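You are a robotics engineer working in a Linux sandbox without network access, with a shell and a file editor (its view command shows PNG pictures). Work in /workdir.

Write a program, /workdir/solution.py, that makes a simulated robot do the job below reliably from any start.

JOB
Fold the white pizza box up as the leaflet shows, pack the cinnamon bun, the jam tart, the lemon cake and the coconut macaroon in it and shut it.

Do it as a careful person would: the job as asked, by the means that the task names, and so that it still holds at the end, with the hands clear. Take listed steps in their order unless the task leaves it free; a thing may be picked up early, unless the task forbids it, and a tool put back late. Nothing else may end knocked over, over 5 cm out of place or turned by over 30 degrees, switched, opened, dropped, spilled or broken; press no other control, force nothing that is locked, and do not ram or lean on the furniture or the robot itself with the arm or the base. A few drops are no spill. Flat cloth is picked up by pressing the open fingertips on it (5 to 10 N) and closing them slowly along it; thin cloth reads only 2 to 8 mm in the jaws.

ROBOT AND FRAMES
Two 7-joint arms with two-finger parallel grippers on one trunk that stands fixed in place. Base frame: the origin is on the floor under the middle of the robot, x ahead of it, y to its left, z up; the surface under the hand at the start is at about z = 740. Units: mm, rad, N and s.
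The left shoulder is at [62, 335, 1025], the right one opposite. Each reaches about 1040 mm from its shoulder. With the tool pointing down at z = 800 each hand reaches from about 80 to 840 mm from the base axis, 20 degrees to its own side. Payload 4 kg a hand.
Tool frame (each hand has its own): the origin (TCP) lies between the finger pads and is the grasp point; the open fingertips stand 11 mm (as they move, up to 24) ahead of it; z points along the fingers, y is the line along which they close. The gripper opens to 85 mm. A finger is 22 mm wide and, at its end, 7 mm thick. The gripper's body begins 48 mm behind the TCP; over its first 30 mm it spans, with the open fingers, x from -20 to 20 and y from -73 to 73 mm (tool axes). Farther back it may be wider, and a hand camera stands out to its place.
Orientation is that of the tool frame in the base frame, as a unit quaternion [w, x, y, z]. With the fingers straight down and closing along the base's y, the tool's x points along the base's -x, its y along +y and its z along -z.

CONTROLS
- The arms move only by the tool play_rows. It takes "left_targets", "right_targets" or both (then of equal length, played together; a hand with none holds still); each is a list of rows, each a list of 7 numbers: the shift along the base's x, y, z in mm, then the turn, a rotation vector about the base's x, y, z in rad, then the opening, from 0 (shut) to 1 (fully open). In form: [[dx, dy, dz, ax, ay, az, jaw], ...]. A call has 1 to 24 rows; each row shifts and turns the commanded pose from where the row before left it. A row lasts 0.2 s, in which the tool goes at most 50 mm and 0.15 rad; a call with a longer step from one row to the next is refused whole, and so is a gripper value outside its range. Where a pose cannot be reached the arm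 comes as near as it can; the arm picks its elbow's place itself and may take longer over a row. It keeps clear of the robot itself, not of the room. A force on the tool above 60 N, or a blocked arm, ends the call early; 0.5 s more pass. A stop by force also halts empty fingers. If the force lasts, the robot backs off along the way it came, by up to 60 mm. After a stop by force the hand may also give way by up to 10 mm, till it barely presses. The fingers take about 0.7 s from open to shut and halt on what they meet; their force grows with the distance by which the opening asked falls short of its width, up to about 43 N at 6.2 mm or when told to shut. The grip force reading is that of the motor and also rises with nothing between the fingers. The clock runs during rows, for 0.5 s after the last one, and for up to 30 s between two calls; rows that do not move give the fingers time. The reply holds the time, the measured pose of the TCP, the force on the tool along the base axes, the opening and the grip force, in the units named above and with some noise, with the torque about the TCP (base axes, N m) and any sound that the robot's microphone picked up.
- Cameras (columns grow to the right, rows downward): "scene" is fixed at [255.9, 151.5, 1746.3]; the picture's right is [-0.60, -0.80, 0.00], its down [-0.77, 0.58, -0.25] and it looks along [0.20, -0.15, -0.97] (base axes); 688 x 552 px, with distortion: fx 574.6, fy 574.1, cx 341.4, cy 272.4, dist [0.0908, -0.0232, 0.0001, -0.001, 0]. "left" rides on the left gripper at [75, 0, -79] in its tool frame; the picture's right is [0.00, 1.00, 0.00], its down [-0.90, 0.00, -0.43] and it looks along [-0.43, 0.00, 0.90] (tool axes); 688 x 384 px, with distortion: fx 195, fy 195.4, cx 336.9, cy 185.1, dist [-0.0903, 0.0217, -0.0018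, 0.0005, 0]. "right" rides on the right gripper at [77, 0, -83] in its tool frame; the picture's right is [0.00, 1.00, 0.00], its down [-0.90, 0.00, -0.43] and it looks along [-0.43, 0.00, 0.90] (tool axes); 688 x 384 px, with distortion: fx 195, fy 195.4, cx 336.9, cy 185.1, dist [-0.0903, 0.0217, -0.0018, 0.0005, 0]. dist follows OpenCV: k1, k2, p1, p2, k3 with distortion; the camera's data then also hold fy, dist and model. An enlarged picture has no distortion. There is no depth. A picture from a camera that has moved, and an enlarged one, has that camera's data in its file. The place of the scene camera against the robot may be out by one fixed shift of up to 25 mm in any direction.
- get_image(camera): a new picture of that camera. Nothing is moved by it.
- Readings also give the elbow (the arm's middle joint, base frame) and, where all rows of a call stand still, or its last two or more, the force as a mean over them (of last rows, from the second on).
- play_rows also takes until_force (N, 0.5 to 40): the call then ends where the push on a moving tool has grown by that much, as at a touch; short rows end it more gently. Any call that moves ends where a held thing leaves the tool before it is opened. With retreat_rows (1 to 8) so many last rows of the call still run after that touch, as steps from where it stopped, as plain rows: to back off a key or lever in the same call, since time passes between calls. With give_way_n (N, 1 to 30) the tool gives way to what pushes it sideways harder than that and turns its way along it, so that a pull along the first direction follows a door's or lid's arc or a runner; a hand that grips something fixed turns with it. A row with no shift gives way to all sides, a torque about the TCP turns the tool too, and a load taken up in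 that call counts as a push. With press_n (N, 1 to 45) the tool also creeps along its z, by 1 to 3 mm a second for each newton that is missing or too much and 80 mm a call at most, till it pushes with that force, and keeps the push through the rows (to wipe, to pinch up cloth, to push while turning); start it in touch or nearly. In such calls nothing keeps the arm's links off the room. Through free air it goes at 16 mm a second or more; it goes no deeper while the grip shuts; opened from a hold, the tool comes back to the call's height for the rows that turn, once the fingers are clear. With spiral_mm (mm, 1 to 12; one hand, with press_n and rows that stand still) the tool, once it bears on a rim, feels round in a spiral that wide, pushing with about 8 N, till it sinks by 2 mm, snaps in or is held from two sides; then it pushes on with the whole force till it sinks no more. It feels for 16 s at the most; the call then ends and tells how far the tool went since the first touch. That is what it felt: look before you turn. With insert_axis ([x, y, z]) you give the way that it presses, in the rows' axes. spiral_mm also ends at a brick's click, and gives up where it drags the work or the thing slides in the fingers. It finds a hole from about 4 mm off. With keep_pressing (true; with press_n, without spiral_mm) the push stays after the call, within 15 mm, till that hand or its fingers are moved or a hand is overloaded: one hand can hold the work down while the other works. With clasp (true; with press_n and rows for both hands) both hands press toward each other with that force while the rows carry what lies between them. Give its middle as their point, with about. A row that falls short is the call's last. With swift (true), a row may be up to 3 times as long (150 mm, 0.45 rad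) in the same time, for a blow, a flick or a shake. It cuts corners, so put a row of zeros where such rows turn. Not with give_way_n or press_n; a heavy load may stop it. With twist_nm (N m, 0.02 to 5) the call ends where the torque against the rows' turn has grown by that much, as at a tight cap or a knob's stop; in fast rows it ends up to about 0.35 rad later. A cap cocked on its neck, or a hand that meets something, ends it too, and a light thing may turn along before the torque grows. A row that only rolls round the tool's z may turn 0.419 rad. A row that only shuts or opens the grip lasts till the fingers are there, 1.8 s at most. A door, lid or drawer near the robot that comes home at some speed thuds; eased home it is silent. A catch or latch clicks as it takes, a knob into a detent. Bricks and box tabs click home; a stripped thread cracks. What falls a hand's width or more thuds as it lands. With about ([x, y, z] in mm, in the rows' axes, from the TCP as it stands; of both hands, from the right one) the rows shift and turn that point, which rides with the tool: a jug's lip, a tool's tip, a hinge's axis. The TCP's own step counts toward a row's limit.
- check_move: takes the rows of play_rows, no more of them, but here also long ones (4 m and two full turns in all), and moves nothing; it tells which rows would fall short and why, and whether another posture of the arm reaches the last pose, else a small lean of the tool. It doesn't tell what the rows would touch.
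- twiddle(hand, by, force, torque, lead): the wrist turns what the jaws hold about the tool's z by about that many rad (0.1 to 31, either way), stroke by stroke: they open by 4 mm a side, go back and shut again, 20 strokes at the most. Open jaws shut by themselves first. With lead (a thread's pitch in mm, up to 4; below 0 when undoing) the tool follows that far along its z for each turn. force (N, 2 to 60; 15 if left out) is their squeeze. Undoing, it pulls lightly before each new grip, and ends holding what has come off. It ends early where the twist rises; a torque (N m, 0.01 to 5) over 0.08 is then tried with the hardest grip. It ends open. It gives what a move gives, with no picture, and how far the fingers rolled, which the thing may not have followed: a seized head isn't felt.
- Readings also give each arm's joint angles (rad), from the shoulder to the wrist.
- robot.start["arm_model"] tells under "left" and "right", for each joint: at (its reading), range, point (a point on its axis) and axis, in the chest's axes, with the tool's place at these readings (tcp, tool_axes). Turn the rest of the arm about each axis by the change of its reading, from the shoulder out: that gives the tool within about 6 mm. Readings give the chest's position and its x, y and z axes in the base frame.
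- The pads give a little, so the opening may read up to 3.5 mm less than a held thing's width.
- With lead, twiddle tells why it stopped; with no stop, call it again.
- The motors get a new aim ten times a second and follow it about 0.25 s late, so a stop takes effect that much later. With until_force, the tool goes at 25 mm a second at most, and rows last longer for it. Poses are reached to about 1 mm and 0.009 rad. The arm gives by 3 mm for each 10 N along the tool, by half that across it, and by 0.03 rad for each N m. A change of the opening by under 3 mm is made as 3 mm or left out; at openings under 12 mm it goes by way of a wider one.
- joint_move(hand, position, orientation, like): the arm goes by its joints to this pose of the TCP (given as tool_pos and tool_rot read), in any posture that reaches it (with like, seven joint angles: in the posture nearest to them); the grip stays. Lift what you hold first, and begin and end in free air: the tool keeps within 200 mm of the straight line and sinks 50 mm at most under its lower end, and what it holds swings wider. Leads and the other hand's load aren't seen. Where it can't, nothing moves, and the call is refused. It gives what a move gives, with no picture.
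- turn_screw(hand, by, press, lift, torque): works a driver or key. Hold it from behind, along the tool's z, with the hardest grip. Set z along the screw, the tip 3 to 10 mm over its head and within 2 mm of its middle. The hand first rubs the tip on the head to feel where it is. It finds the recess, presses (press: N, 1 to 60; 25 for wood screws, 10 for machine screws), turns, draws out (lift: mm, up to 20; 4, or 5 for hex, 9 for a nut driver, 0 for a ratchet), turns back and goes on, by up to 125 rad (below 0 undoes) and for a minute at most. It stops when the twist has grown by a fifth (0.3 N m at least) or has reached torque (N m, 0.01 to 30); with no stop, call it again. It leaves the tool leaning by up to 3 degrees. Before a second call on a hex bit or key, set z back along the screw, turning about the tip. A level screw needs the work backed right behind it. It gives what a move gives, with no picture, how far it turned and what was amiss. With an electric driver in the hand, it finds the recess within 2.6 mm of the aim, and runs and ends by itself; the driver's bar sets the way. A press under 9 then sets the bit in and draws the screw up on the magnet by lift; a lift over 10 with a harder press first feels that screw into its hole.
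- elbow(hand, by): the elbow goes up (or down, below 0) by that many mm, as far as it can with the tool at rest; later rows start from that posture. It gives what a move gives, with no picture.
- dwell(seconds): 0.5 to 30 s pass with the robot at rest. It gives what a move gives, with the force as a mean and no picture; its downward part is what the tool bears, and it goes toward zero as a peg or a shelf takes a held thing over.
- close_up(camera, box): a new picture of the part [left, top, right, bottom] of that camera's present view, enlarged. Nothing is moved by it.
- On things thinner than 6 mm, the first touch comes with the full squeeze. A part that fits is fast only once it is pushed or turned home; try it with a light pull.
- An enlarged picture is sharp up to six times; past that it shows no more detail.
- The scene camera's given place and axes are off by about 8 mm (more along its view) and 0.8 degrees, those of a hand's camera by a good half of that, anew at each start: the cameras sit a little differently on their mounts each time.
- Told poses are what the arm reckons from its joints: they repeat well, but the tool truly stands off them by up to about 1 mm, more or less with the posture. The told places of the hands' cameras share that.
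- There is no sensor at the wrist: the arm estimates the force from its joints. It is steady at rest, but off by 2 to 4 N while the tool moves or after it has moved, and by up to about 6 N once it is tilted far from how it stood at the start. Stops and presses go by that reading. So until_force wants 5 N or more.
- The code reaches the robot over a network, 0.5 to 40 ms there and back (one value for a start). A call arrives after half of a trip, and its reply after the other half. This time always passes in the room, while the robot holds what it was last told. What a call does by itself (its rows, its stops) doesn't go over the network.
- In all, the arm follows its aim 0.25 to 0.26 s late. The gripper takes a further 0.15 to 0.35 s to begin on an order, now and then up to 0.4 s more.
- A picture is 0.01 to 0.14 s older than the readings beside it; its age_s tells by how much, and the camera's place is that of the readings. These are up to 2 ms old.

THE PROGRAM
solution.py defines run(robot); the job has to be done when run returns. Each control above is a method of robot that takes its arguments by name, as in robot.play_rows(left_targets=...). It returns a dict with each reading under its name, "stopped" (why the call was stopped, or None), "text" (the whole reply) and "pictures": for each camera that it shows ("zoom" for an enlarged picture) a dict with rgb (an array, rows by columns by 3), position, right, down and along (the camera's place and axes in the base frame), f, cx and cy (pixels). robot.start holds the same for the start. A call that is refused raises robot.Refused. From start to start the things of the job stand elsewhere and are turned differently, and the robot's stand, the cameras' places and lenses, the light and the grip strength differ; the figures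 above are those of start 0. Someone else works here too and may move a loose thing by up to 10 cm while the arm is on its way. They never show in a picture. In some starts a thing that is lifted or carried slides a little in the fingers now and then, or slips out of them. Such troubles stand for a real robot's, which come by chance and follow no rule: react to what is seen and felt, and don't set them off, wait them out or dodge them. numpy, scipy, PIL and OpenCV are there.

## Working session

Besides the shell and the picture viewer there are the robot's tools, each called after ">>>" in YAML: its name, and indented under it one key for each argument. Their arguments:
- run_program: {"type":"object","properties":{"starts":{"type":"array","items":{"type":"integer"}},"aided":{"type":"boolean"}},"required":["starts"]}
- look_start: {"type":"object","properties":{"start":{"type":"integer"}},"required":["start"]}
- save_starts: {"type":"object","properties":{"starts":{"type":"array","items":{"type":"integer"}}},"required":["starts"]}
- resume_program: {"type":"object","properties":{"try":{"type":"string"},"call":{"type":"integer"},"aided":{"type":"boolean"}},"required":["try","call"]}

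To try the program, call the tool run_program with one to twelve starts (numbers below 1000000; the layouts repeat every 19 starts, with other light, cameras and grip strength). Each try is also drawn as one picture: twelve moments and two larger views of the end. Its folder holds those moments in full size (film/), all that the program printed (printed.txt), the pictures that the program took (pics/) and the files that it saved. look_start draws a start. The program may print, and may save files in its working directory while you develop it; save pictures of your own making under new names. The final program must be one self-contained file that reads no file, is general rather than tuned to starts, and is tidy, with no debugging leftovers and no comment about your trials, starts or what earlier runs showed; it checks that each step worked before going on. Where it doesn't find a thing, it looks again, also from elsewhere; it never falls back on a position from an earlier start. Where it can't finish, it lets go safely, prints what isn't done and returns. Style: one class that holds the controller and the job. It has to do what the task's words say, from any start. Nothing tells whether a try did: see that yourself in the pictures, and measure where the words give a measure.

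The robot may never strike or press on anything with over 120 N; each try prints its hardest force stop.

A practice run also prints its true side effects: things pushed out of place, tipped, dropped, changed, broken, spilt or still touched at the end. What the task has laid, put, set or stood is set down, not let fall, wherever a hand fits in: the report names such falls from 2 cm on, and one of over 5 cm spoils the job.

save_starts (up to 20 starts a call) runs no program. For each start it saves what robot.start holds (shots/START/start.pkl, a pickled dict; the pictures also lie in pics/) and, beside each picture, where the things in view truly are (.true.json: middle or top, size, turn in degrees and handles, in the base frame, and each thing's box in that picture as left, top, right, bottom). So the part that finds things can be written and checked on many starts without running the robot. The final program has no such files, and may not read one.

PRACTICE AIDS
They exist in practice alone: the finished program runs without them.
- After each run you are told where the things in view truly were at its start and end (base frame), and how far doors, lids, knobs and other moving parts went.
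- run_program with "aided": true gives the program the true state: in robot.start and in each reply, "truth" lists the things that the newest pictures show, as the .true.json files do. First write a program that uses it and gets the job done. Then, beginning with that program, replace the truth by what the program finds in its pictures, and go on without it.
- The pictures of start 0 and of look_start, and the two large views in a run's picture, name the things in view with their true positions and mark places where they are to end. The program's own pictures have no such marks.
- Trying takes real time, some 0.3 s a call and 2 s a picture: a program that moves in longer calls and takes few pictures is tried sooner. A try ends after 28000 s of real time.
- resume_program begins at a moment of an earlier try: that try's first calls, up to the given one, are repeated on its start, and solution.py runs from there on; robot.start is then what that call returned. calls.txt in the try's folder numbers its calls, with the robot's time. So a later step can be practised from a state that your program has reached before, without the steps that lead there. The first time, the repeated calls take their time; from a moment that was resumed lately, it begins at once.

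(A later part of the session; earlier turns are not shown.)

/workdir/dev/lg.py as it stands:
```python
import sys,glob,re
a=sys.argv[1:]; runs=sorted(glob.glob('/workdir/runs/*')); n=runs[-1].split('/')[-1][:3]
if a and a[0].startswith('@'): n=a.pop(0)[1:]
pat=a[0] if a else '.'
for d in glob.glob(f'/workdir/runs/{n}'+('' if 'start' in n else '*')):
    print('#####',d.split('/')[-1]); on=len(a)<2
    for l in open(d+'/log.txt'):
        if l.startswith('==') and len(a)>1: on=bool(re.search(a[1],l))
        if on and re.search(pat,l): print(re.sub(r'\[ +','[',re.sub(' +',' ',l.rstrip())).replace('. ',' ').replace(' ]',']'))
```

```bash
cd /workdir; python3 dev/lg.py @045_start43 'over|down|hook|roll|deep|squee|cage|press|click|slid|see fold' fold_front | cut -c1-150; grep -c click runs/04[25]*/log.txt | tr '\n' ' '; grep -h -B1 -A1 "click" runs/045*/log.txt | sed 's/  */ /g' | cut -c1-140; grep -h "^   ! \(23\|31\) " runs/045_start45/log.txt
```

```text
##### 045_start43
209 over l[2.6 -69.8 65.3] P[2 3 -3] box(-0.6,-0.4,0.0) FW88 WT37 IW26 BW0
210 over l[3.2 -65 55.9] P[2 1 -6] box(-0.6,-0.4,-0.0) WT53 IW36
211 over l[3.3 -65.7 47.2] P[1 0 -9] box(-0.6,-0.3,-0.0) WT81 IW38
212 down l[3.2 -45 33.3] P[0 2 -4] box(-0.6,-0.4,0.0) FW90 WT85 IW40 fS89
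220 hook l[1.9 -68.4 61.2] P[1 3 -1] w46.0/0.2 box(-0.7,-0.3,0.1) WT49 IW22
221 roll l[2.3 -63 45.1] P[-1 3 -3] w43.7/1.6 box(-0.7,-0.3,0.1) WT61 IW26
222 roll l[1.4 -68.7 30.9] P[0 7 -6] w30.0/3.8 box(-0.7,-0.2,0.1) WT91 IW39
223 roll l[1.2 -72.8 26.7] P[-1 4 -10] w22.1/5.1 box(-0.7,-0.2,0.1) WT98 IW51
224 deep l[0.4 -72.2 16.9] P[-1 5 -13] w22.9/7.9 box(-0.7,-0.2,0.1) IW58
227 squeezed l[0.1 -73.8 16.4] P[-1 1 -12] w21.2/24.2 box(-0.6,-0.2,0.1) FW89 WT95 IW65
 ! 229 play_rows ['stages', 'fold_front', 'press_tabs'] ['stopped in row 4 (left hand): the held thing left the tool; the commanded pose is now the me
233 cage l[-44.1 -76.8 14] P[-3 3 -4] w17.2/27.5 box(-2.7,-2.3,-1.0) WT78 IW90
237 see fold_front 0.74 mv3 FW=80 err(1.0,0.5,0.1) FW-10 BAD
242 slid [419.2 18.6 172.6] [409.2 98.6 180] l[30.9 -155.4 21] P[1 1 -1] w9.2/12.3 box(19.6,-77.0,7.1) WT71 IW109
245 see slide_box 0.75 mv0 err(1.0,-0.4,-0.0)
runs/042_start1/log.txt:1 runs/042_start12/log.txt:1 runs/042_start14/log.txt:1 runs/042_start15/log.txt:1 runs/042_start16/log.txt:1 runs/042_start18/log.txt:0 runs/042_start3/log.txt:1 runs/042_start8/log.txt:0 runs/045_start14/log.txt:1 runs/045_start18/log.txt:1 runs/045_start38/log.txt:1 runs/045_start40/log.txt:1 runs/045_start43/log.txt:0 runs/045_start44/log.txt:1 runs/045_start45/log.txt:1 runs/045_start47/log.txt:1 runs/045_start49/log.txt:1 runs/045_start8/log.txt:1 266 press l[-46.7 -79.8 10.7] P[1 1 0] w9.1/13.4 r[ 44.9 -82. 56.2] P[ 1 -5 -30] box(-0.6,-1.1,0.0) WT73 IW107
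 ! 267 play_rows ['stages', 'fold_front', 'press_tabs'] ['heard: click, click']
267 press l[-46.6 -79.9 10.7] P[1 1 0] w9.1/13.3 r[ 45. -80.6 54.5] P[ 2 -5 -38] box(-0.6,-1.1,0.0) WT81 IW99
--
273 press l[ 45.1 -81.9 56.4] P[ -5 -3 -20] r[-45.9 -78.7 14.2] P[-1 0 -3] w9.5/17.8 box(-5.3,-0.5,0.3) WT77 IW103
 ! 274 play_rows ['stages', 'fold_front', 'press_tabs'] ['heard: click, click']
274 press l[ 45.2 -81.4 55.8] P[ -5 -4 -26] r[-45.9 -78.8 13.8] P[ 1 0 -3] w9.5/17.4 box(-5.3,-0.5,0.3) WT80 IW100
--
224 press l[-45. -77.9 10.4] P[1 0 1] w9.2/16.7 r[ 44.9 -78.5 56. ] P[ 0 -4 -32] box(0.2,0.8,0.2 tilt1) WT63 IW117 nFE90 fFE90
 ! 225 play_rows ['stages', 'fold_front', 'press_tabs'] ['heard: click, click']
225 press l[-45. -78. 10.4] P[1 0 0] w9.2/17.9 r[ 44.7 -77.5 53.9] P[ -1 -5 -38] box(0.5,0.9,-0.0) WT81 IW100 nS89
--
232 cage l[-44.3 -78.2 12.4] P[-2 1 -1] w9.1/14.5 box(0.4,0.2,-0.1) WT78 IW103
 ! 235 play_rows ['stages', 'fold_front', 'press_tabs'] ['heard: click, click']
235 press l[-45.6 -77.3 12.5] P[ 1 -2 -1] w9.6/14.9 r[ 45.4 -83.3 57.7] P[ -2 -5 -24] box(-0.5,1.1,-0.2) WT80 IW100
--
234 cage l[-45.2 -78.8 13.1] P[1 0 0] w9.1/10.6 box(-0.0,0.1,0.2) FW90
 ! 237 play_rows ['stages', 'fold_front', 'press_tabs'] ['heard: click, click']
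237 press l[-45.5 -78.5 12.9] P[2 2 0] w9.6/10.8 r[ 45. -81.8 56.6] P[ -1 -5 -22] box(-0.3,0.4,-0.2) WT81 IW99
--
231 press l[-45.4 -79.1 12.1] P[ 2 2 -1] w9.2/17.7 r[ 44.7 -80.1 54.8] P[ 1 -4 -38] box(-2.6,-0.7,-0.0) WT78 IW103
 ! 232 play_rows ['stages', 'fold_front', 'press_tabs'] ['heard: click, click']
232 press l[-45.3 -79.2 12.1] P[ 2 2 -1] w9.6/17.6 r[ 44.9 -79.1 53.4] P[ 2 -7 -45] box(-2.6,-0.8,-0.0) WT81 IW99
--
225 cage l[-45.8 -78.6 12.8] P[-2 2 0] w9.6/20.6 box(-0.1,-0.0,-0.1) WT79 IW102
 ! 228 play_rows ['stages', 'fold_front', 'press_tabs'] ['heard: click, click']
228 press l[-45.9 -77.8 12.8] P[ 1 -2 0] w9.2/20.6 r[ 45. -84. 58.4] P[ -2 -4 -29] box(-0.4,0.8,0.1) WT80 IW100
--
238 cage l[-38.8 -78. 13. ] P[-5 0 -5] w10.4/12.5 box(-0.3,-0.2,-0.3) FW90 WT69 IW109
 ! 241 play_rows ['stages', 'fold_front', 'press_tabs'] ['heard: click, click']
241 press l[-43.1 -79.9 11.9] P[-2 -2 -3] w9.7/10.0 r[ 47.4 -83.4 56.3] P[ -1 -3 -20] box(-4.6,-1.7,-0.1) WT81 IW100
--
231 press l[-45.2 -78.9 12.7] P[1 1 0] w9.4/21.6 r[ 45.5 -79. 53.6] P[ 2 -4 -46] box(-0.1,-0.5,-0.1 tilt1) WT76 IW105 fS89
 ! 232 play_rows ['stages', 'fold_front', 'press_tabs'] ['heard: click, click']
232 press l[-45.1 -79. 12.6] P[1 1 0] w9.4/21.4 r[ 45.8 -78.1 52.4] P[ 2 -6 -51] box(-0.1,-0.8,-0.1 tilt1) WT82 IW99
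   ! 23 play_rows ['stages', 'survey', 'calibrate'] ['left hand out of reach, approached as far as the arm can: row 3 (row 3: joint 6, 7 at its end (1 is at the shoulder); short by 3.0 mm and 0.122 rad)']
   ! 31 play_rows ['fold_sides', 'stand_up', 'hold'] ["left hand out of reach, approached as far as the arm can: row 5 (row 5: the arm would meet the robot's body; short by 10.0 mm and 0.105 rad)"]
```

```bash
cd /workdir && cat dev/e1.py && cat dev/mk.sh && wc -l src/*.py && cat src/p6_job.py
```

```text
class D(Aid):
    def call(s,name,**k):
        r=super().call(name,**k)
        if name=='play_rows' and 'right_targets' in k:
            h='right'; a=s.aim[h]; m=s.measured(h); s.log('step',[h]); s.say('    z',np.round(s.axes.T@m.axes[:,2],3).tolist(),r['right_joint angles'],[l for l in r['text'].split('\n') if 'of its own' in l or 'joints allow' in l])
        return r
def run(robot):
    s=D(robot); s.restore('045_start45',298)
    s.lift_edge('right',('wing',1),203,11.5)
#!/bin/bash
cd /workdir; cat src/p[0-6]*.py > dev/sol.py; cat dev/sol.py dev/aid.py dev/e1.py > solution.py; python3 dev/mock.py
  136 src/p0_head.py
   48 src/p1_model.py
  172 src/p2_arm.py
  241 src/p3_eye.py
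  118 src/p4_look.py
  224 src/p5_fold.py
  518 src/p6_job.py
 1457 total
    # ---------------------------------------------------------------- the leaflet's steps

    def side_needs(self, side):
        """The spaces (x, y, radius) that raising a side needs, and the spots that the hands' wrists have to reach."""
        spaces = [(side * 145, y, 20) for y in (-20, 30)] + [(-185, 5, 20)] * (side < 0)
        return spaces, [(self.aft, side * 140, 0)] * 3

    def tray_needs(self):
        spaces = [(x, y, 20) for x in (-115, 115) for y in (-115, 115)] + [(-150, y, 15) for y in (-140, -60, 60)]
        reaches = [(self.aft, -100, 125), (self.aft, 100, 125), (self.fore, -80, -125), (self.fore, 0, -45),
                   (self.fore, 0, -190)]
        return spaces + [(0, -205, 25), (-60, -185, 20), (60, -185, 20)], reaches

    def lid_needs(self):
        spaces = [(140, 200, 15), (-175, 200, 20), (-150, 260, 15), (0, 345, 25), (0, -120, 20), (80, -100, 20),
                  (-80, -100, 20), (-150, -60, 15), (-150, 60, 15)]
        return spaces, [(self.fore, 0, 20), (self.aft, 0, 330), (self.aft, 0, 82)] + [
            (self.aft, side * 128, 200) for side in (1, -1)] * 3

    def stand_up(self, name, held_at, least, top):
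        """Raises a side or a wing and overbends it till it rests at the angle least or more."""
        hand, y = self.aft, held_at + 35
        ears = [ear for ear, panel in PANELS.items() if panel.parent == name]
        for force in EDGE_PUSHES:
            self.hold(self.fore, held_at)
            if self.angles[name] < 18:
                self.inspect(hand, y + 65, FAR)
                self.lift_edge(hand, name, y, force)
            if self.angles[name] >= 18:
                self.bend(hand, name, y, top)
                self.angles.update({ear: min(self.angles[ear], -20.0) for ear in ears})
                self.inspect(hand, y + 50, BACK, name, *ears[-1:], name)
                self.angles.update({ear: self.angles[ears[-1]] for ear in ears})
                if self.angles[name] >= least:
                    return
                if self.angles[name] > 70:
                    top, least = min(top + (least + 3 - self.angles[name]) / 0.6, 168), least - 2
        raise JobFailed(f'a {name[0]} does not stay up')

    def fold_sides(self):
        """Raises the handier side, draws the box by it to a good place and raises the other one."""
        def trouble(side):
            spot = self.origin + self.axes @ (side * 140, 0, 0)
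            span = np.linalg.norm((spot - SHOULDER[self.aft])[:2])
            wound = abs(twist(self.aft, spot, self.axes @ down(BACK)))
            lack = max(self.lack(self.box[None], *space)[0] for space in self.side_needs(side)[0])
            return 4 * lack + abs(span - np.clip(span, 320, 620)) + 2 * max(wound - 150, 0)

        first = min((1, -1), key=trouble)
        self.stand_up(('side', first), -30, 86, 158)
        target = self.best_place([(1, *self.side_needs(-first)), (1, *self.tray_needs()), (0.1, *self.lid_needs())])
        if self.burden is not None:
            self.pull_free(first, target)
        self.slide_box(self.aft, (first * 76.5, 20), BACK, 0, target)
        self.stand_up(('side', -first), -30, 86, 158)
        self.let_go()

    def fold_ears(self):
        for kind, hand, holder, end, least, top in (('back ear', self.aft, self.fore, 1, 87, 171),
                                                    ('front ear', self.fore, self.aft, -1, 78, 157)):
            for name in ((kind, 1), (kind, -1)):
                for attempt in range(5):
                    self.hold(holder, -30 * end)
                    self.inspect(hand, 70 * end, 90 * end, name, ('side', name[1]))
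                    if self.angles[name] >= least - attempt:
                        break
                    self.turn_ear(hand, name, top + 4 * attempt)
                    self.angles[name] = least + 5
                else:
                    raise JobFailed(f'a {kind} does not stay turned in')

    def take_end(self, hand, name, holder, held_at):
        """Lifts the panel at one end of the blank far enough to pinch it, and pinches it."""
        for force in EDGE_PUSHES:
            self.hold(holder, held_at)
            self.inspect(hand, PANELS[name].hinge[1], FAR, *[name] * bool(self.angles[name]))
            if self.angles[name] < 17:
                self.lift_edge(hand, name, 0, force)
            if self.angles[name] >= 17:
                (self.scoop if self.angles[name] < 48 else self.pinch_from_above)(hand, name)
                if self.holds(hand) and self.state[hand + '_opening'] < 2 * CARD:
                    return
                self.grip(hand, 36)
        raise JobFailed('an end of the blank cannot be lifted')

    def raise_front(self):
        hand = self.fore
        for _ in range(3):
            self.take_end(hand, 'inner', self.aft, 30)
            if self.haul(hand, *[self.end_pose(hand, 'inner', chain, max(30 - chain / 2, 0))
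                                 for chain in range(5, 96, 10)], step=10):
                self.log('hoist', [hand])
                self.wait(4)
                self.move(hand, *[self.end_pose(hand, 'inner', chain, 90 - chain) for chain in (85, 75, 65)], step=10)
                self.grip(hand, 60)
                self.move(hand, self.pose(hand, (0, -135, 115), down(FAR), 60), step=15)
                self.angles.update(front=52.0, inner=12.0)
            self.inspect(hand, -120, FAR, 'front', 'inner', height=150)
            if self.angles['front'] > 12:
                return
        raise JobFailed('the front wall does not come up')

    def crease_inner(self):
        """Pushes the front wall upright and the inner wall over the ears, near the top so that both creases take."""
        def at(y, z, force=0):
            return self.pose(self.fore, (0, y, z), down(FAR), push=-force * UP)

        def over(angle):
            along, under = slope(FRONT, 90 + angle)
            point = (0, -88, 50.6) + 21 * along + CARD / 2 * under
            return self.pose(self.fore, point, down(FAR), push=-min(angle, 13) * under)

        for _ in range(3):
            self.hold(self.aft, 30)
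            outside = self.outline('front', 'inner')[:, 1].min() - 18
            sweep = [(-93 - 52 * c, max(53 * s - 2, 4))
                     for c, s, _ in map(unit, np.linspace(min(self.angles['front'], 55), 55, 3))]
            self.move(self.fore, at(outside, 115), at(outside, sweep[0][1]), step=25)
            self.move(self.fore, *[at(y, z) for y, z in sweep + [(-95, 48)]], step=10)
            for part in ((0, 15, 30), (45, 60), (75, 85)):
                self.move(self.fore, *map(over, part), step=6)
                self.log('over', [self.fore])
            self.move(self.fore, at(-45, 55, 5), at(-43, 45, 5), at(-46, 38, 6), step=6)
            self.log('down', [self.fore])
            self.wait(5)
            self.move(self.fore, at(-46, 58), at(-70, 80), at(-100, 90), at(-130, 110), step=15)
            self.angles.update(front=52.0, top=47.0, inner=25.0)
            self.inspect(self.fore, -120, FAR, 'front', 'inner')
            if self.angles['front'] + self.angles['top'] + self.angles['inner'] > 95:
                return
        raise JobFailed('the inner wall does not take its crease')

    def roll_inner(self):
        """With one finger against the front wall, hooks the inner wall down with the other and squeezes."""
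        hand = self.fore

        def at(y, z, lean, opening):
            axes = down(FAR, lean, FRONT)
            return self.pose(hand, (0, y, z), axes, opening, (0, -np.sign(axes[1, 1]) * opening / 2, 0))

        self.move(hand, *[at(-185, 100, 0, 85)] * 3, at(-150, 60, 55, 85), at(-135, 36, 55, 85), step=30)
        self.move(hand, at(-107, 35, 55, 85), at(-95, 42, 55, 85), at(-82, 44, 55, 85), step=8)
        self.move(hand, *[at(-82, 44, 55, opening) for opening in (77, 69, 61, 53, 46, 46)])
        self.log('hook', [hand])
        path = []
        for dip, height in ((-30, 44), (-15, 41), (0, 38), (15, 35), (30, 32), (45, 32), (55, 29), (63, 26)):
            c, s, _ = unit(dip)
            y, z = 2.7 + 36 * c + 1.5 * s, 57 - 36 * s + 1.5 * c - height
            path.append(at(-82, height - 2, max(0, azimuth_of((y, z))), np.hypot(y, z)))
        for part in (path[:3], path[3:6], path[6:]):
            self.move(hand, *part, step=3, swing=4.5)
            self.log('roll', [hand])
        self.move(hand, at(-83, 12, 0, 20), step=4)
        self.log('deep', [hand])
        for y, opening in ((-83, 16), (-83, 12), (-82, 8)):
            self.move(hand, *[at(y, 12, 0, opening)] * 3)
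        self.log('squeezed', [hand])

    def press_tabs(self):
        """Keeps the double wall squeezed and presses on its top till the tabs click into their slots."""
        self.move(self.fore, *[self.pose(self.fore, (0, -78, 12), down(FAR), 22)] * 3)
        self.move(self.fore, self.pose(self.fore, (-45, -78.4, 13), down(FAR), 22), step=10)
        self.grip(self.fore, 6)
        self.log('cage', [self.fore])
        if self.state[self.fore + '_opening'] < 14:
            self.let_go()
            axes = down(BACK, 35, BACK)

            def at(y, z, force=0):
                return self.pose(self.aft, (45, y, z), axes, push=-force * UP)

            self.move(self.aft, at(-20, 80), at(-84, 70), step=15)
            self.clicks = 0
            for force in (15, 25, 32, 39, 44):
                latched = self.clicks > 0
                self.move(self.aft, at(-84, 58, force), step=3)
                self.log('press')
                if latched:
                    break
            self.wait(3)
            self.move(self.aft, at(-84, 60), at(-84, 70), at(20, 90), step=15)
            self.move(self.aft, self.pose(self.aft, (0, 200, 150), down(BACK)))
        self.grip(self.fore, 50)

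    def fold_front(self):
        """Rolls the front wall over the ears and latches it, then draws the box to a good place for the lid."""
        self.raise_front()
        self.crease_inner()
        for _ in range(3):
            self.hold(self.aft, 30)
            self.roll_inner()
            self.press_tabs()
            sprung = dict(self.angles, front=54.0, top=55.0, inner=50.0)
            latched = dict(self.angles, front=89.5, top=93.0, inner=86.0)
            latched.update({(kind, side): 90.0 for kind in ('side', 'front ear') for side in (1, -1)})
            self.inspect(self.fore, -60, FAR, 'front', states=(latched, sprung))
            if self.angles['front'] > 74:
                self.angles.update(latched)
                self.slide_box(self.fore, (0, -78.4), FAR, 5, self.best_place([(1, *self.lid_needs())]))
                return
        raise JobFailed('the tabs do not go into their slots')

    def hoist_lid(self, up, back_down):
        """Takes the lid by its flap and swings it up and down again, through pairs of lid angle and lean."""
        hand = self.aft
        for _ in range(3):
            self.take_end(hand, 'flap', self.fore, 168)
            self.angles['flap'] = max(self.angles['flap'], 60.0)
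            self.hold(self.fore, -20)
            if self.haul(hand, *[self.end_pose(hand, 'flap', *pair) for pair in up], step=20):
                self.log('hoist')
                self.wait(3)
                if self.haul(hand, *[self.end_pose(hand, 'flap', *pair) for pair in back_down], step=20):
                    return
            self.grip(hand, 40)
            self.inspect(hand, 330, FAR, 'back', 'flap', height=280)
        raise JobFailed('the lid keeps slipping out of the fingers')

    def fold_back(self):
        """Creases the back wall by standing the lid up, lays the lid down again and creases its flap."""
        hand = self.aft
        for _ in range(2):
            self.hoist_lid([(chain, max(30 - chain, 0)) for chain in range(5, 91, 5)],
                           [(chain, 0) for chain in range(85, -1, -5)])
            self.move(hand, self.end_pose(hand, 'flap', 0, -20), step=5)
            self.log('flap')
            self.wait(4)
            self.move(hand, *[self.end_pose(hand, 'flap', 0, 20)] * 2)
            self.angles['flap'] = 70.0
            self.hold(self.fore, 168)
            self.grip(hand, 30)
            self.move(hand, self.pose(hand, (0, 310, 75), down(FAR, 20, BACK), 30), step=20)
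            self.angles['flap'] = 62.0
            self.inspect(hand, 280, FAR, 'flap')
            if self.angles['flap'] > 48:
                return
        raise JobFailed('the flap does not take its crease')

    def lid_pose(self, back, lid, radius):
        """Shut fingers behind the lid, so far from its hinge, with the back wall and the lid at these angles."""
        along, under = slope(BACK, back + lid)
        point = (0, 81.6, CARD / 2) + 49 * slope(BACK, back)[0] + radius * along + under * (0, 9, 3)
        return self.pose(self.aft, point, down(FAR, 20, BACK))

    def fold_lid(self):
        """Folds the wings, raises the lid again and creases its hinge."""
        hand, axes = self.aft, down(FAR, 20, BACK)
        for side in (1, -1):
            self.stand_up(('wing', side), 168, 89, 158)
        for top in (60, 75, 85):
            self.hoist_lid(*[[(chain, max(20 - 0.8 * chain, -30)) for chain in chains]
                             for chains in (range(5, top + 1, 5), range(top, 24, -5))])
            self.grip(hand, 50)
            self.angles['back'] = 12.0
            self.inspect(hand, 280, FAR, 'back', height=210)
            if self.outline('lid')[:, 2].max() < 24:
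                continue
            self.move(hand, self.pose(hand, (0, 330, 170), axes), self.pose(hand, (0, 315, 16), axes))
            self.move(hand, *[self.pose(hand, (0, 85, -25) + 202 * slope(BACK, back)[0], axes)
                              for back in (12, 20, 30, 40, 50, 60)],
                      *[self.lid_pose(back, lid, 140) for back, lid in ((70, 0), (80, 0), (90, 0), (90, 25))], step=20)
            self.log('creased', [hand])
            self.wait(5)
            self.move(hand, *[self.lid_pose(back, 0, 140) for back in (90, 75, 60, 45, 35)],
                      self.pose(hand, (0, 300, 130), axes), self.pose(hand, (0, 300, 220), axes), step=20)
            self.angles.update(back=44.0, lid=8.0)
            self.inspect(hand, 230, FAR, 'back', 'lid', height=250)
            if self.angles['back'] > 25:
                self.let_go()
                self.retire(hand)
                return
        raise JobFailed('the lid does not stay up')

    # ---------------------------------------------------------------- packing

    def way_to(self, point, axes, opening):
        """The left hand's way to a point, over the box's walls and round its raised lid."""
        start = self.tip('left')
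        start[2] = max(start[2], 74)
        stops = [start, point]
        line = np.linspace(start, point, 20)
        if np.any((abs(line[:, 0]) < 150) & (abs(line[:, 1] - 190) < 90) & (line[:, 2] < 225)):
            outer = max(start[0], point[0], key=abs)
            x = outer if abs(outer) > 165 else -165
            stops[1:1] = [(x, *start[1:]), (x, *point[1:])]
        return [self.risen('left', 74)] + [self.pose('left', stop, axes, opening) for stop in stops[1:]]

    def look_down_on(self, place, height, camera, opening):
        """A view from the left camera straight above a place of the base frame."""
        x, y, _ = self.local(place) - 75 * unit(camera)
        self.move('left', *self.way_to((x, y, height), down(camera), opening))
        return self.picture('left')

    def pinpoint(self, pastry, place, least=0.7):
        """Looks closely at the place where a pastry seems to be. Returns its exact place, or None."""
        for _ in range(3):
            near_box = np.abs(self.local(place)[:2]).max() < 90
            view = self.look_down_on(place, 80, FAR if near_box else self.camera_for(pastry), pastry.width + 12)
            guess, (place, score) = place, self.spot_pastry(self.zoomed(view, place), pastry, place, 35)
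            self.seen(pastry, place, score, 'close')
            if score < least:
                return None
            if np.linalg.norm(place - guess) < 14:
                break
        return place

    def find_pastry(self, pastry, near):
        """Looks for a pastry from above a likely place, then from elsewhere."""
        packed = [self.pastries[other] for other in PASTRIES[:PASTRIES.index(pastry)]]
        shun = []
        for x, y in (near[:2] + (30, 0), (540, 240), (680, 200), self.box[:2] + (30, 0), (420, 200), (560, 60),
                     near[:2], self.box[:2] - (60, 0)):
            middle = np.array([x, y, TABLE])
            view = self.look_down_on(middle, 235, FAR, 85)
            for other in PASTRIES[PASTRIES.index(pastry) + 1:]:
                place, score = self.spot_pastry(view, other, middle, 260)
                if score > 0.62:
                    self.pastries[other] = place
            place, score = self.spot_pastry(view, pastry, middle, 260, packed + shun)
            self.seen(pastry, place, score, 'wide')
            if score > 0.45:
                exact = self.pinpoint(pastry, place)
                if exact is not None:
                    return exact
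                shun = shun[-2:] + [place]
        raise JobFailed(f'the {pastry.name} is not to be seen')

    @staticmethod
    def camera_for(pastry):
        """The camera's azimuth with which the jaws lie along the box's diagonal at a pastry's place."""
        return 225 if np.prod(pastry.place) > 0 else 135

    def grip_axes(self, pastry, spot):
        """The tool axes with which the open fingers best clear the box and the other pastries."""
        others = [self.local(place)[:2] for other, place in self.pastries.items() if other != pastry]
        half = pastry.width / 2 + 6

        def clearance(camera):
            across, along = unit(camera)[:2], unit(camera + 90)[:2]
            tips, knuckles = (np.array([spot[:2] + x * across + side * y * along for x in (-10, 0, 10)
                                        for side in (1, -1) for y in (half, half + thickness)])
                              for thickness in (14, 26))
            beyond = np.abs(knuckles).max(1) - 78
            gaps = [np.min(beyond if np.abs(spot[:2]).max() > 78 else -beyond) - 3]
            gaps += [np.linalg.norm(tips - other, axis=1).min() - 25 for other in others]
            return sum(min(gap, 6) for gap in gaps) - 0.01 * abs(camera - self.camera_for(pastry))

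        return down(max(range(90, 271, 15), key=clearance))

    def carries(self, pastry):
        """Whether the left hand has the pastry. In doubt it squeezes a little more to feel it."""
        self.wait(0.5)
        if self.state['left_finger_force'] < 1.3:
            self.grip('left', pastry.width - 9)
            self.wait(1)
        return self.state['left_finger_force'] >= 1.3

    def pick(self, pastry, place):
        """Feels down to what a pastry stands on and takes it gently. Tells whether it is in the fingers."""
        hand, spot = 'left', self.local(place)
        axes, wide, tight = self.grip_axes(pastry, spot), pastry.width + 12, pastry.width - 6

        def at(z, opening):
            return self.pose(hand, (*spot[:2], z), axes, opening)

        self.move(hand, at(80, wide), at(58, wide), step=25)
        now, score = self.spot_pastry(self.zoomed(self.picture(hand), place), pastry, place, 25)
        self.seen(pastry, now, score, 'hover')
        if score < 0.45 or np.linalg.norm(now - place) > 14:
            return False
        self.move(hand, at(-4, wide), step=4, until_force=6)
        ground = self.tip(hand)[2]
        self.log('touch', [hand])
        if ground > 16:
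            return False
        low = at(max(ground, 0) + 2, tight)
        self.move(hand, *[low._replace(opening=opening) for opening in (wide, tight + 9, tight + 4, tight) for _ in range(3)])
        self.log('grip ' + pastry.name, [hand])
        self.move(hand, at(ground + 10, tight), step=4)
        if self.carries(pastry):
            return True
        self.grip(hand, wide)
        return False

    def lower(self, spot, axes):
        """Lowers the left hand's pastry at a spot. Tells whether nothing was in the way."""
        def at(z):
            return self.pose('left', (*spot[:2], z), axes, self.aim['left'].opening)

        clear = self.move('left', at(70), at(24), step=10, until_force=10)
        if clear:
            self.move('left', at(CARD + 1), step=2.5, until_force=5)
        return clear

    def set_down(self, pastry, source):
        """Carries the held pastry to its place, or else back to its source. Tells whether it got to its place."""
        hand, axes = 'left', down(self.camera_for(pastry))

        def carry_to(spot):
            self.move(hand, *self.way_to((*spot[:2], 74), axes, self.aim[hand].opening), step=25, swing=6)
            return self.carries(pastry)

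        if not carry_to(pastry.place):
            return False
        self.settle([self.picture(hand)])
        arrived = self.lower(pastry.place, axes)
        if not arrived and carry_to(self.local(source)):
            self.lower(self.local(source), axes)
        self.log('placed', [hand])
        x, y, z = self.tip(hand)
        self.move(hand, *[self.pose(hand, (x, y, z + 1), axes, pastry.width + 5)] * 6)
        self.move(hand, self.risen(hand, 74), step=15)
        return arrived

    def pack(self, pastry, near):
        """Puts one pastry in its place. Returns where it was found."""
        to_come = np.array([other.place for other in PASTRIES[PASTRIES.index(pastry) + 1:]]).reshape(-1, 2)
        found, now = [], None
        for _ in range(6):
            found.append(self.find_pastry(pastry, near) if now is None else now)
            arrived = self.pick(pastry, found[-1]) and self.set_down(pastry, found[-1])
            near, now = self.measured('left').place, None
            if arrived:
                now = self.pinpoint(pastry, self.origin + self.axes @ (*pastry.place, 22), least=0.55)
            if now is not None:
                self.pastries[pastry], spot = now, self.local(now)[:2]
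                if np.abs(spot).max() < 40 and np.all(np.linalg.norm(to_come - spot, axis=1) > 49):
                    return found[0]
        raise JobFailed(f'the {pastry.name} does not get into its place')

    def pack_all(self):
        self.retire('right')
        near = np.array([510.0, 240.0])
        for pastry in PASTRIES:
            near = self.pack(pastry, near)

    # ---------------------------------------------------------------- shutting

    def close_lid(self, tuck):
        """One hand swings the lid over and presses it home while the other tucks the flap in, so deep."""
        fore, aft = self.fore, self.aft

        def finger(y, z, lean):
            return self.pose(fore, (0, y, z), down(FRONT, lean, FRONT), pad=(-11, 0, 0))

        def astride(gap, lean=None, opening=None):
            along, under = slope(FRONT, gap)
            point = (0, 81.6, 50.5) + 70 * along - CARD / 2 * under
            _, y, z = point - (0, 84, 27)
            axes = down(FAR, azimuth_of((-y, z)) if lean is None else lean, BACK)
            opening = min(85, np.hypot(y, z)) if opening is None else opening
            return self.pose(aft, point, axes, opening, (0, -np.sign(axes[1, 1]) * opening / 2, 0))

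        self.move(fore, finger(-105, 90, 35), finger(-105, 38, 35), finger(-83, 38, 35), step=25)
        self.move(aft, *[self.pose(aft, (0, 300, z), down(FAR, 20, BACK)) for z in (230, 110)])
        self.move(aft, *[self.lid_pose(*stage) for stage in (
            (35, 0, 140), (45, 5, 135), (55, 8, 125), (70, 5, 120), (80, 5, 120), (90, 5, 120), (90, 15, 115))],
            step=20)
        if self.move(aft, *[self.lid_pose(90, *stage) for stage in ((30, 100), (45, 85), (66, 72))], until_force=20):
            self.log('push')
            self.move(aft, *[astride(24, 20, opening) for opening in np.linspace(0, 85, 12)], astride(24), step=10)
            self.move(fore, finger(-110, 38, 35), finger(-112, 72, 8), step=15)
            self.move(fore, finger(-95, 70, 8), finger(-82, 63, 8), finger(tuck - 82, 57, 8), step=5)
            self.log('tuck')
            entered = self.move(aft, astride(18), astride(11), step=4, until_force=20)
            self.log('in')
            self.move(fore, finger(-100, 60, 8), finger(-150, 90, 8), step=15)
            if entered:
                self.move(aft, astride(5), astride(0), step=4, until_force=20)
                self.log('down', [aft])
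                self.wait(6)
        here = self.aim[aft]
        self.move(aft, *[here._replace(place=here.place + self.axes @ away)
                         for away in ((0, 10, 5), (0, 60, 80), (0, 160, 150))], step=12)
        self.retire(aft)

    def shut(self):
        self.retire(self.aft)
        self.inspect(self.fore, -60, FAR, 'back')
        for tuck in (15, 19, 17):
            self.close_lid(tuck)
            states = [dict(self.angles, back=back, lid=lid, flap=flap)
                      for back, lid, flap in ((88.0, 92.0, 88.0), (85.0, 75.0, 70.0), (55.0, 50.0, 64.0))]
            self.wait(10)
            self.inspect(self.fore, -110, FAR, 'lid', 'back', height=170, states=states)
            if abs(self.angles['back'] + self.angles['lid'] - 180) < 5:
                self.retire(self.fore)
                self.log('end', [])
                return
        raise JobFailed('the lid does not stay shut')

    # ---------------------------------------------------------------- the job

    def back_out(self):
        """Lets go of everything and lifts both hands."""
        self.let_go()
        for hand in SHOULDER:
            if self.holds(hand):
                self.grip(hand, min(self.state[hand + '_opening'] + 25, 85))
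        self.play({hand: [self.risen(hand, 240)] for hand in SHOULDER}, step=20)

    def work(self):
        steps = {'find the blank': self.survey, 'raise the sides': self.fold_sides, 'turn the ears in': self.fold_ears,
                 'latch the front wall': self.fold_front, 'crease the back wall and the flap': self.fold_back,
                 'fold the wings and raise the lid': self.fold_lid, 'pack the pastries': self.pack_all,
                 'shut the box': self.shut}
        for number, step in enumerate(steps.values()):
            try:
                step()
            except (JobFailed, self.robot.Refused) as trouble:
                self.back_out()
                print(f'Stopped: {trouble}. Not done: {", ".join(list(steps)[number:])}.')
                return
        print('The box is folded, packed and shut.')


def run(robot):
    BoxPacker(robot).work()
```

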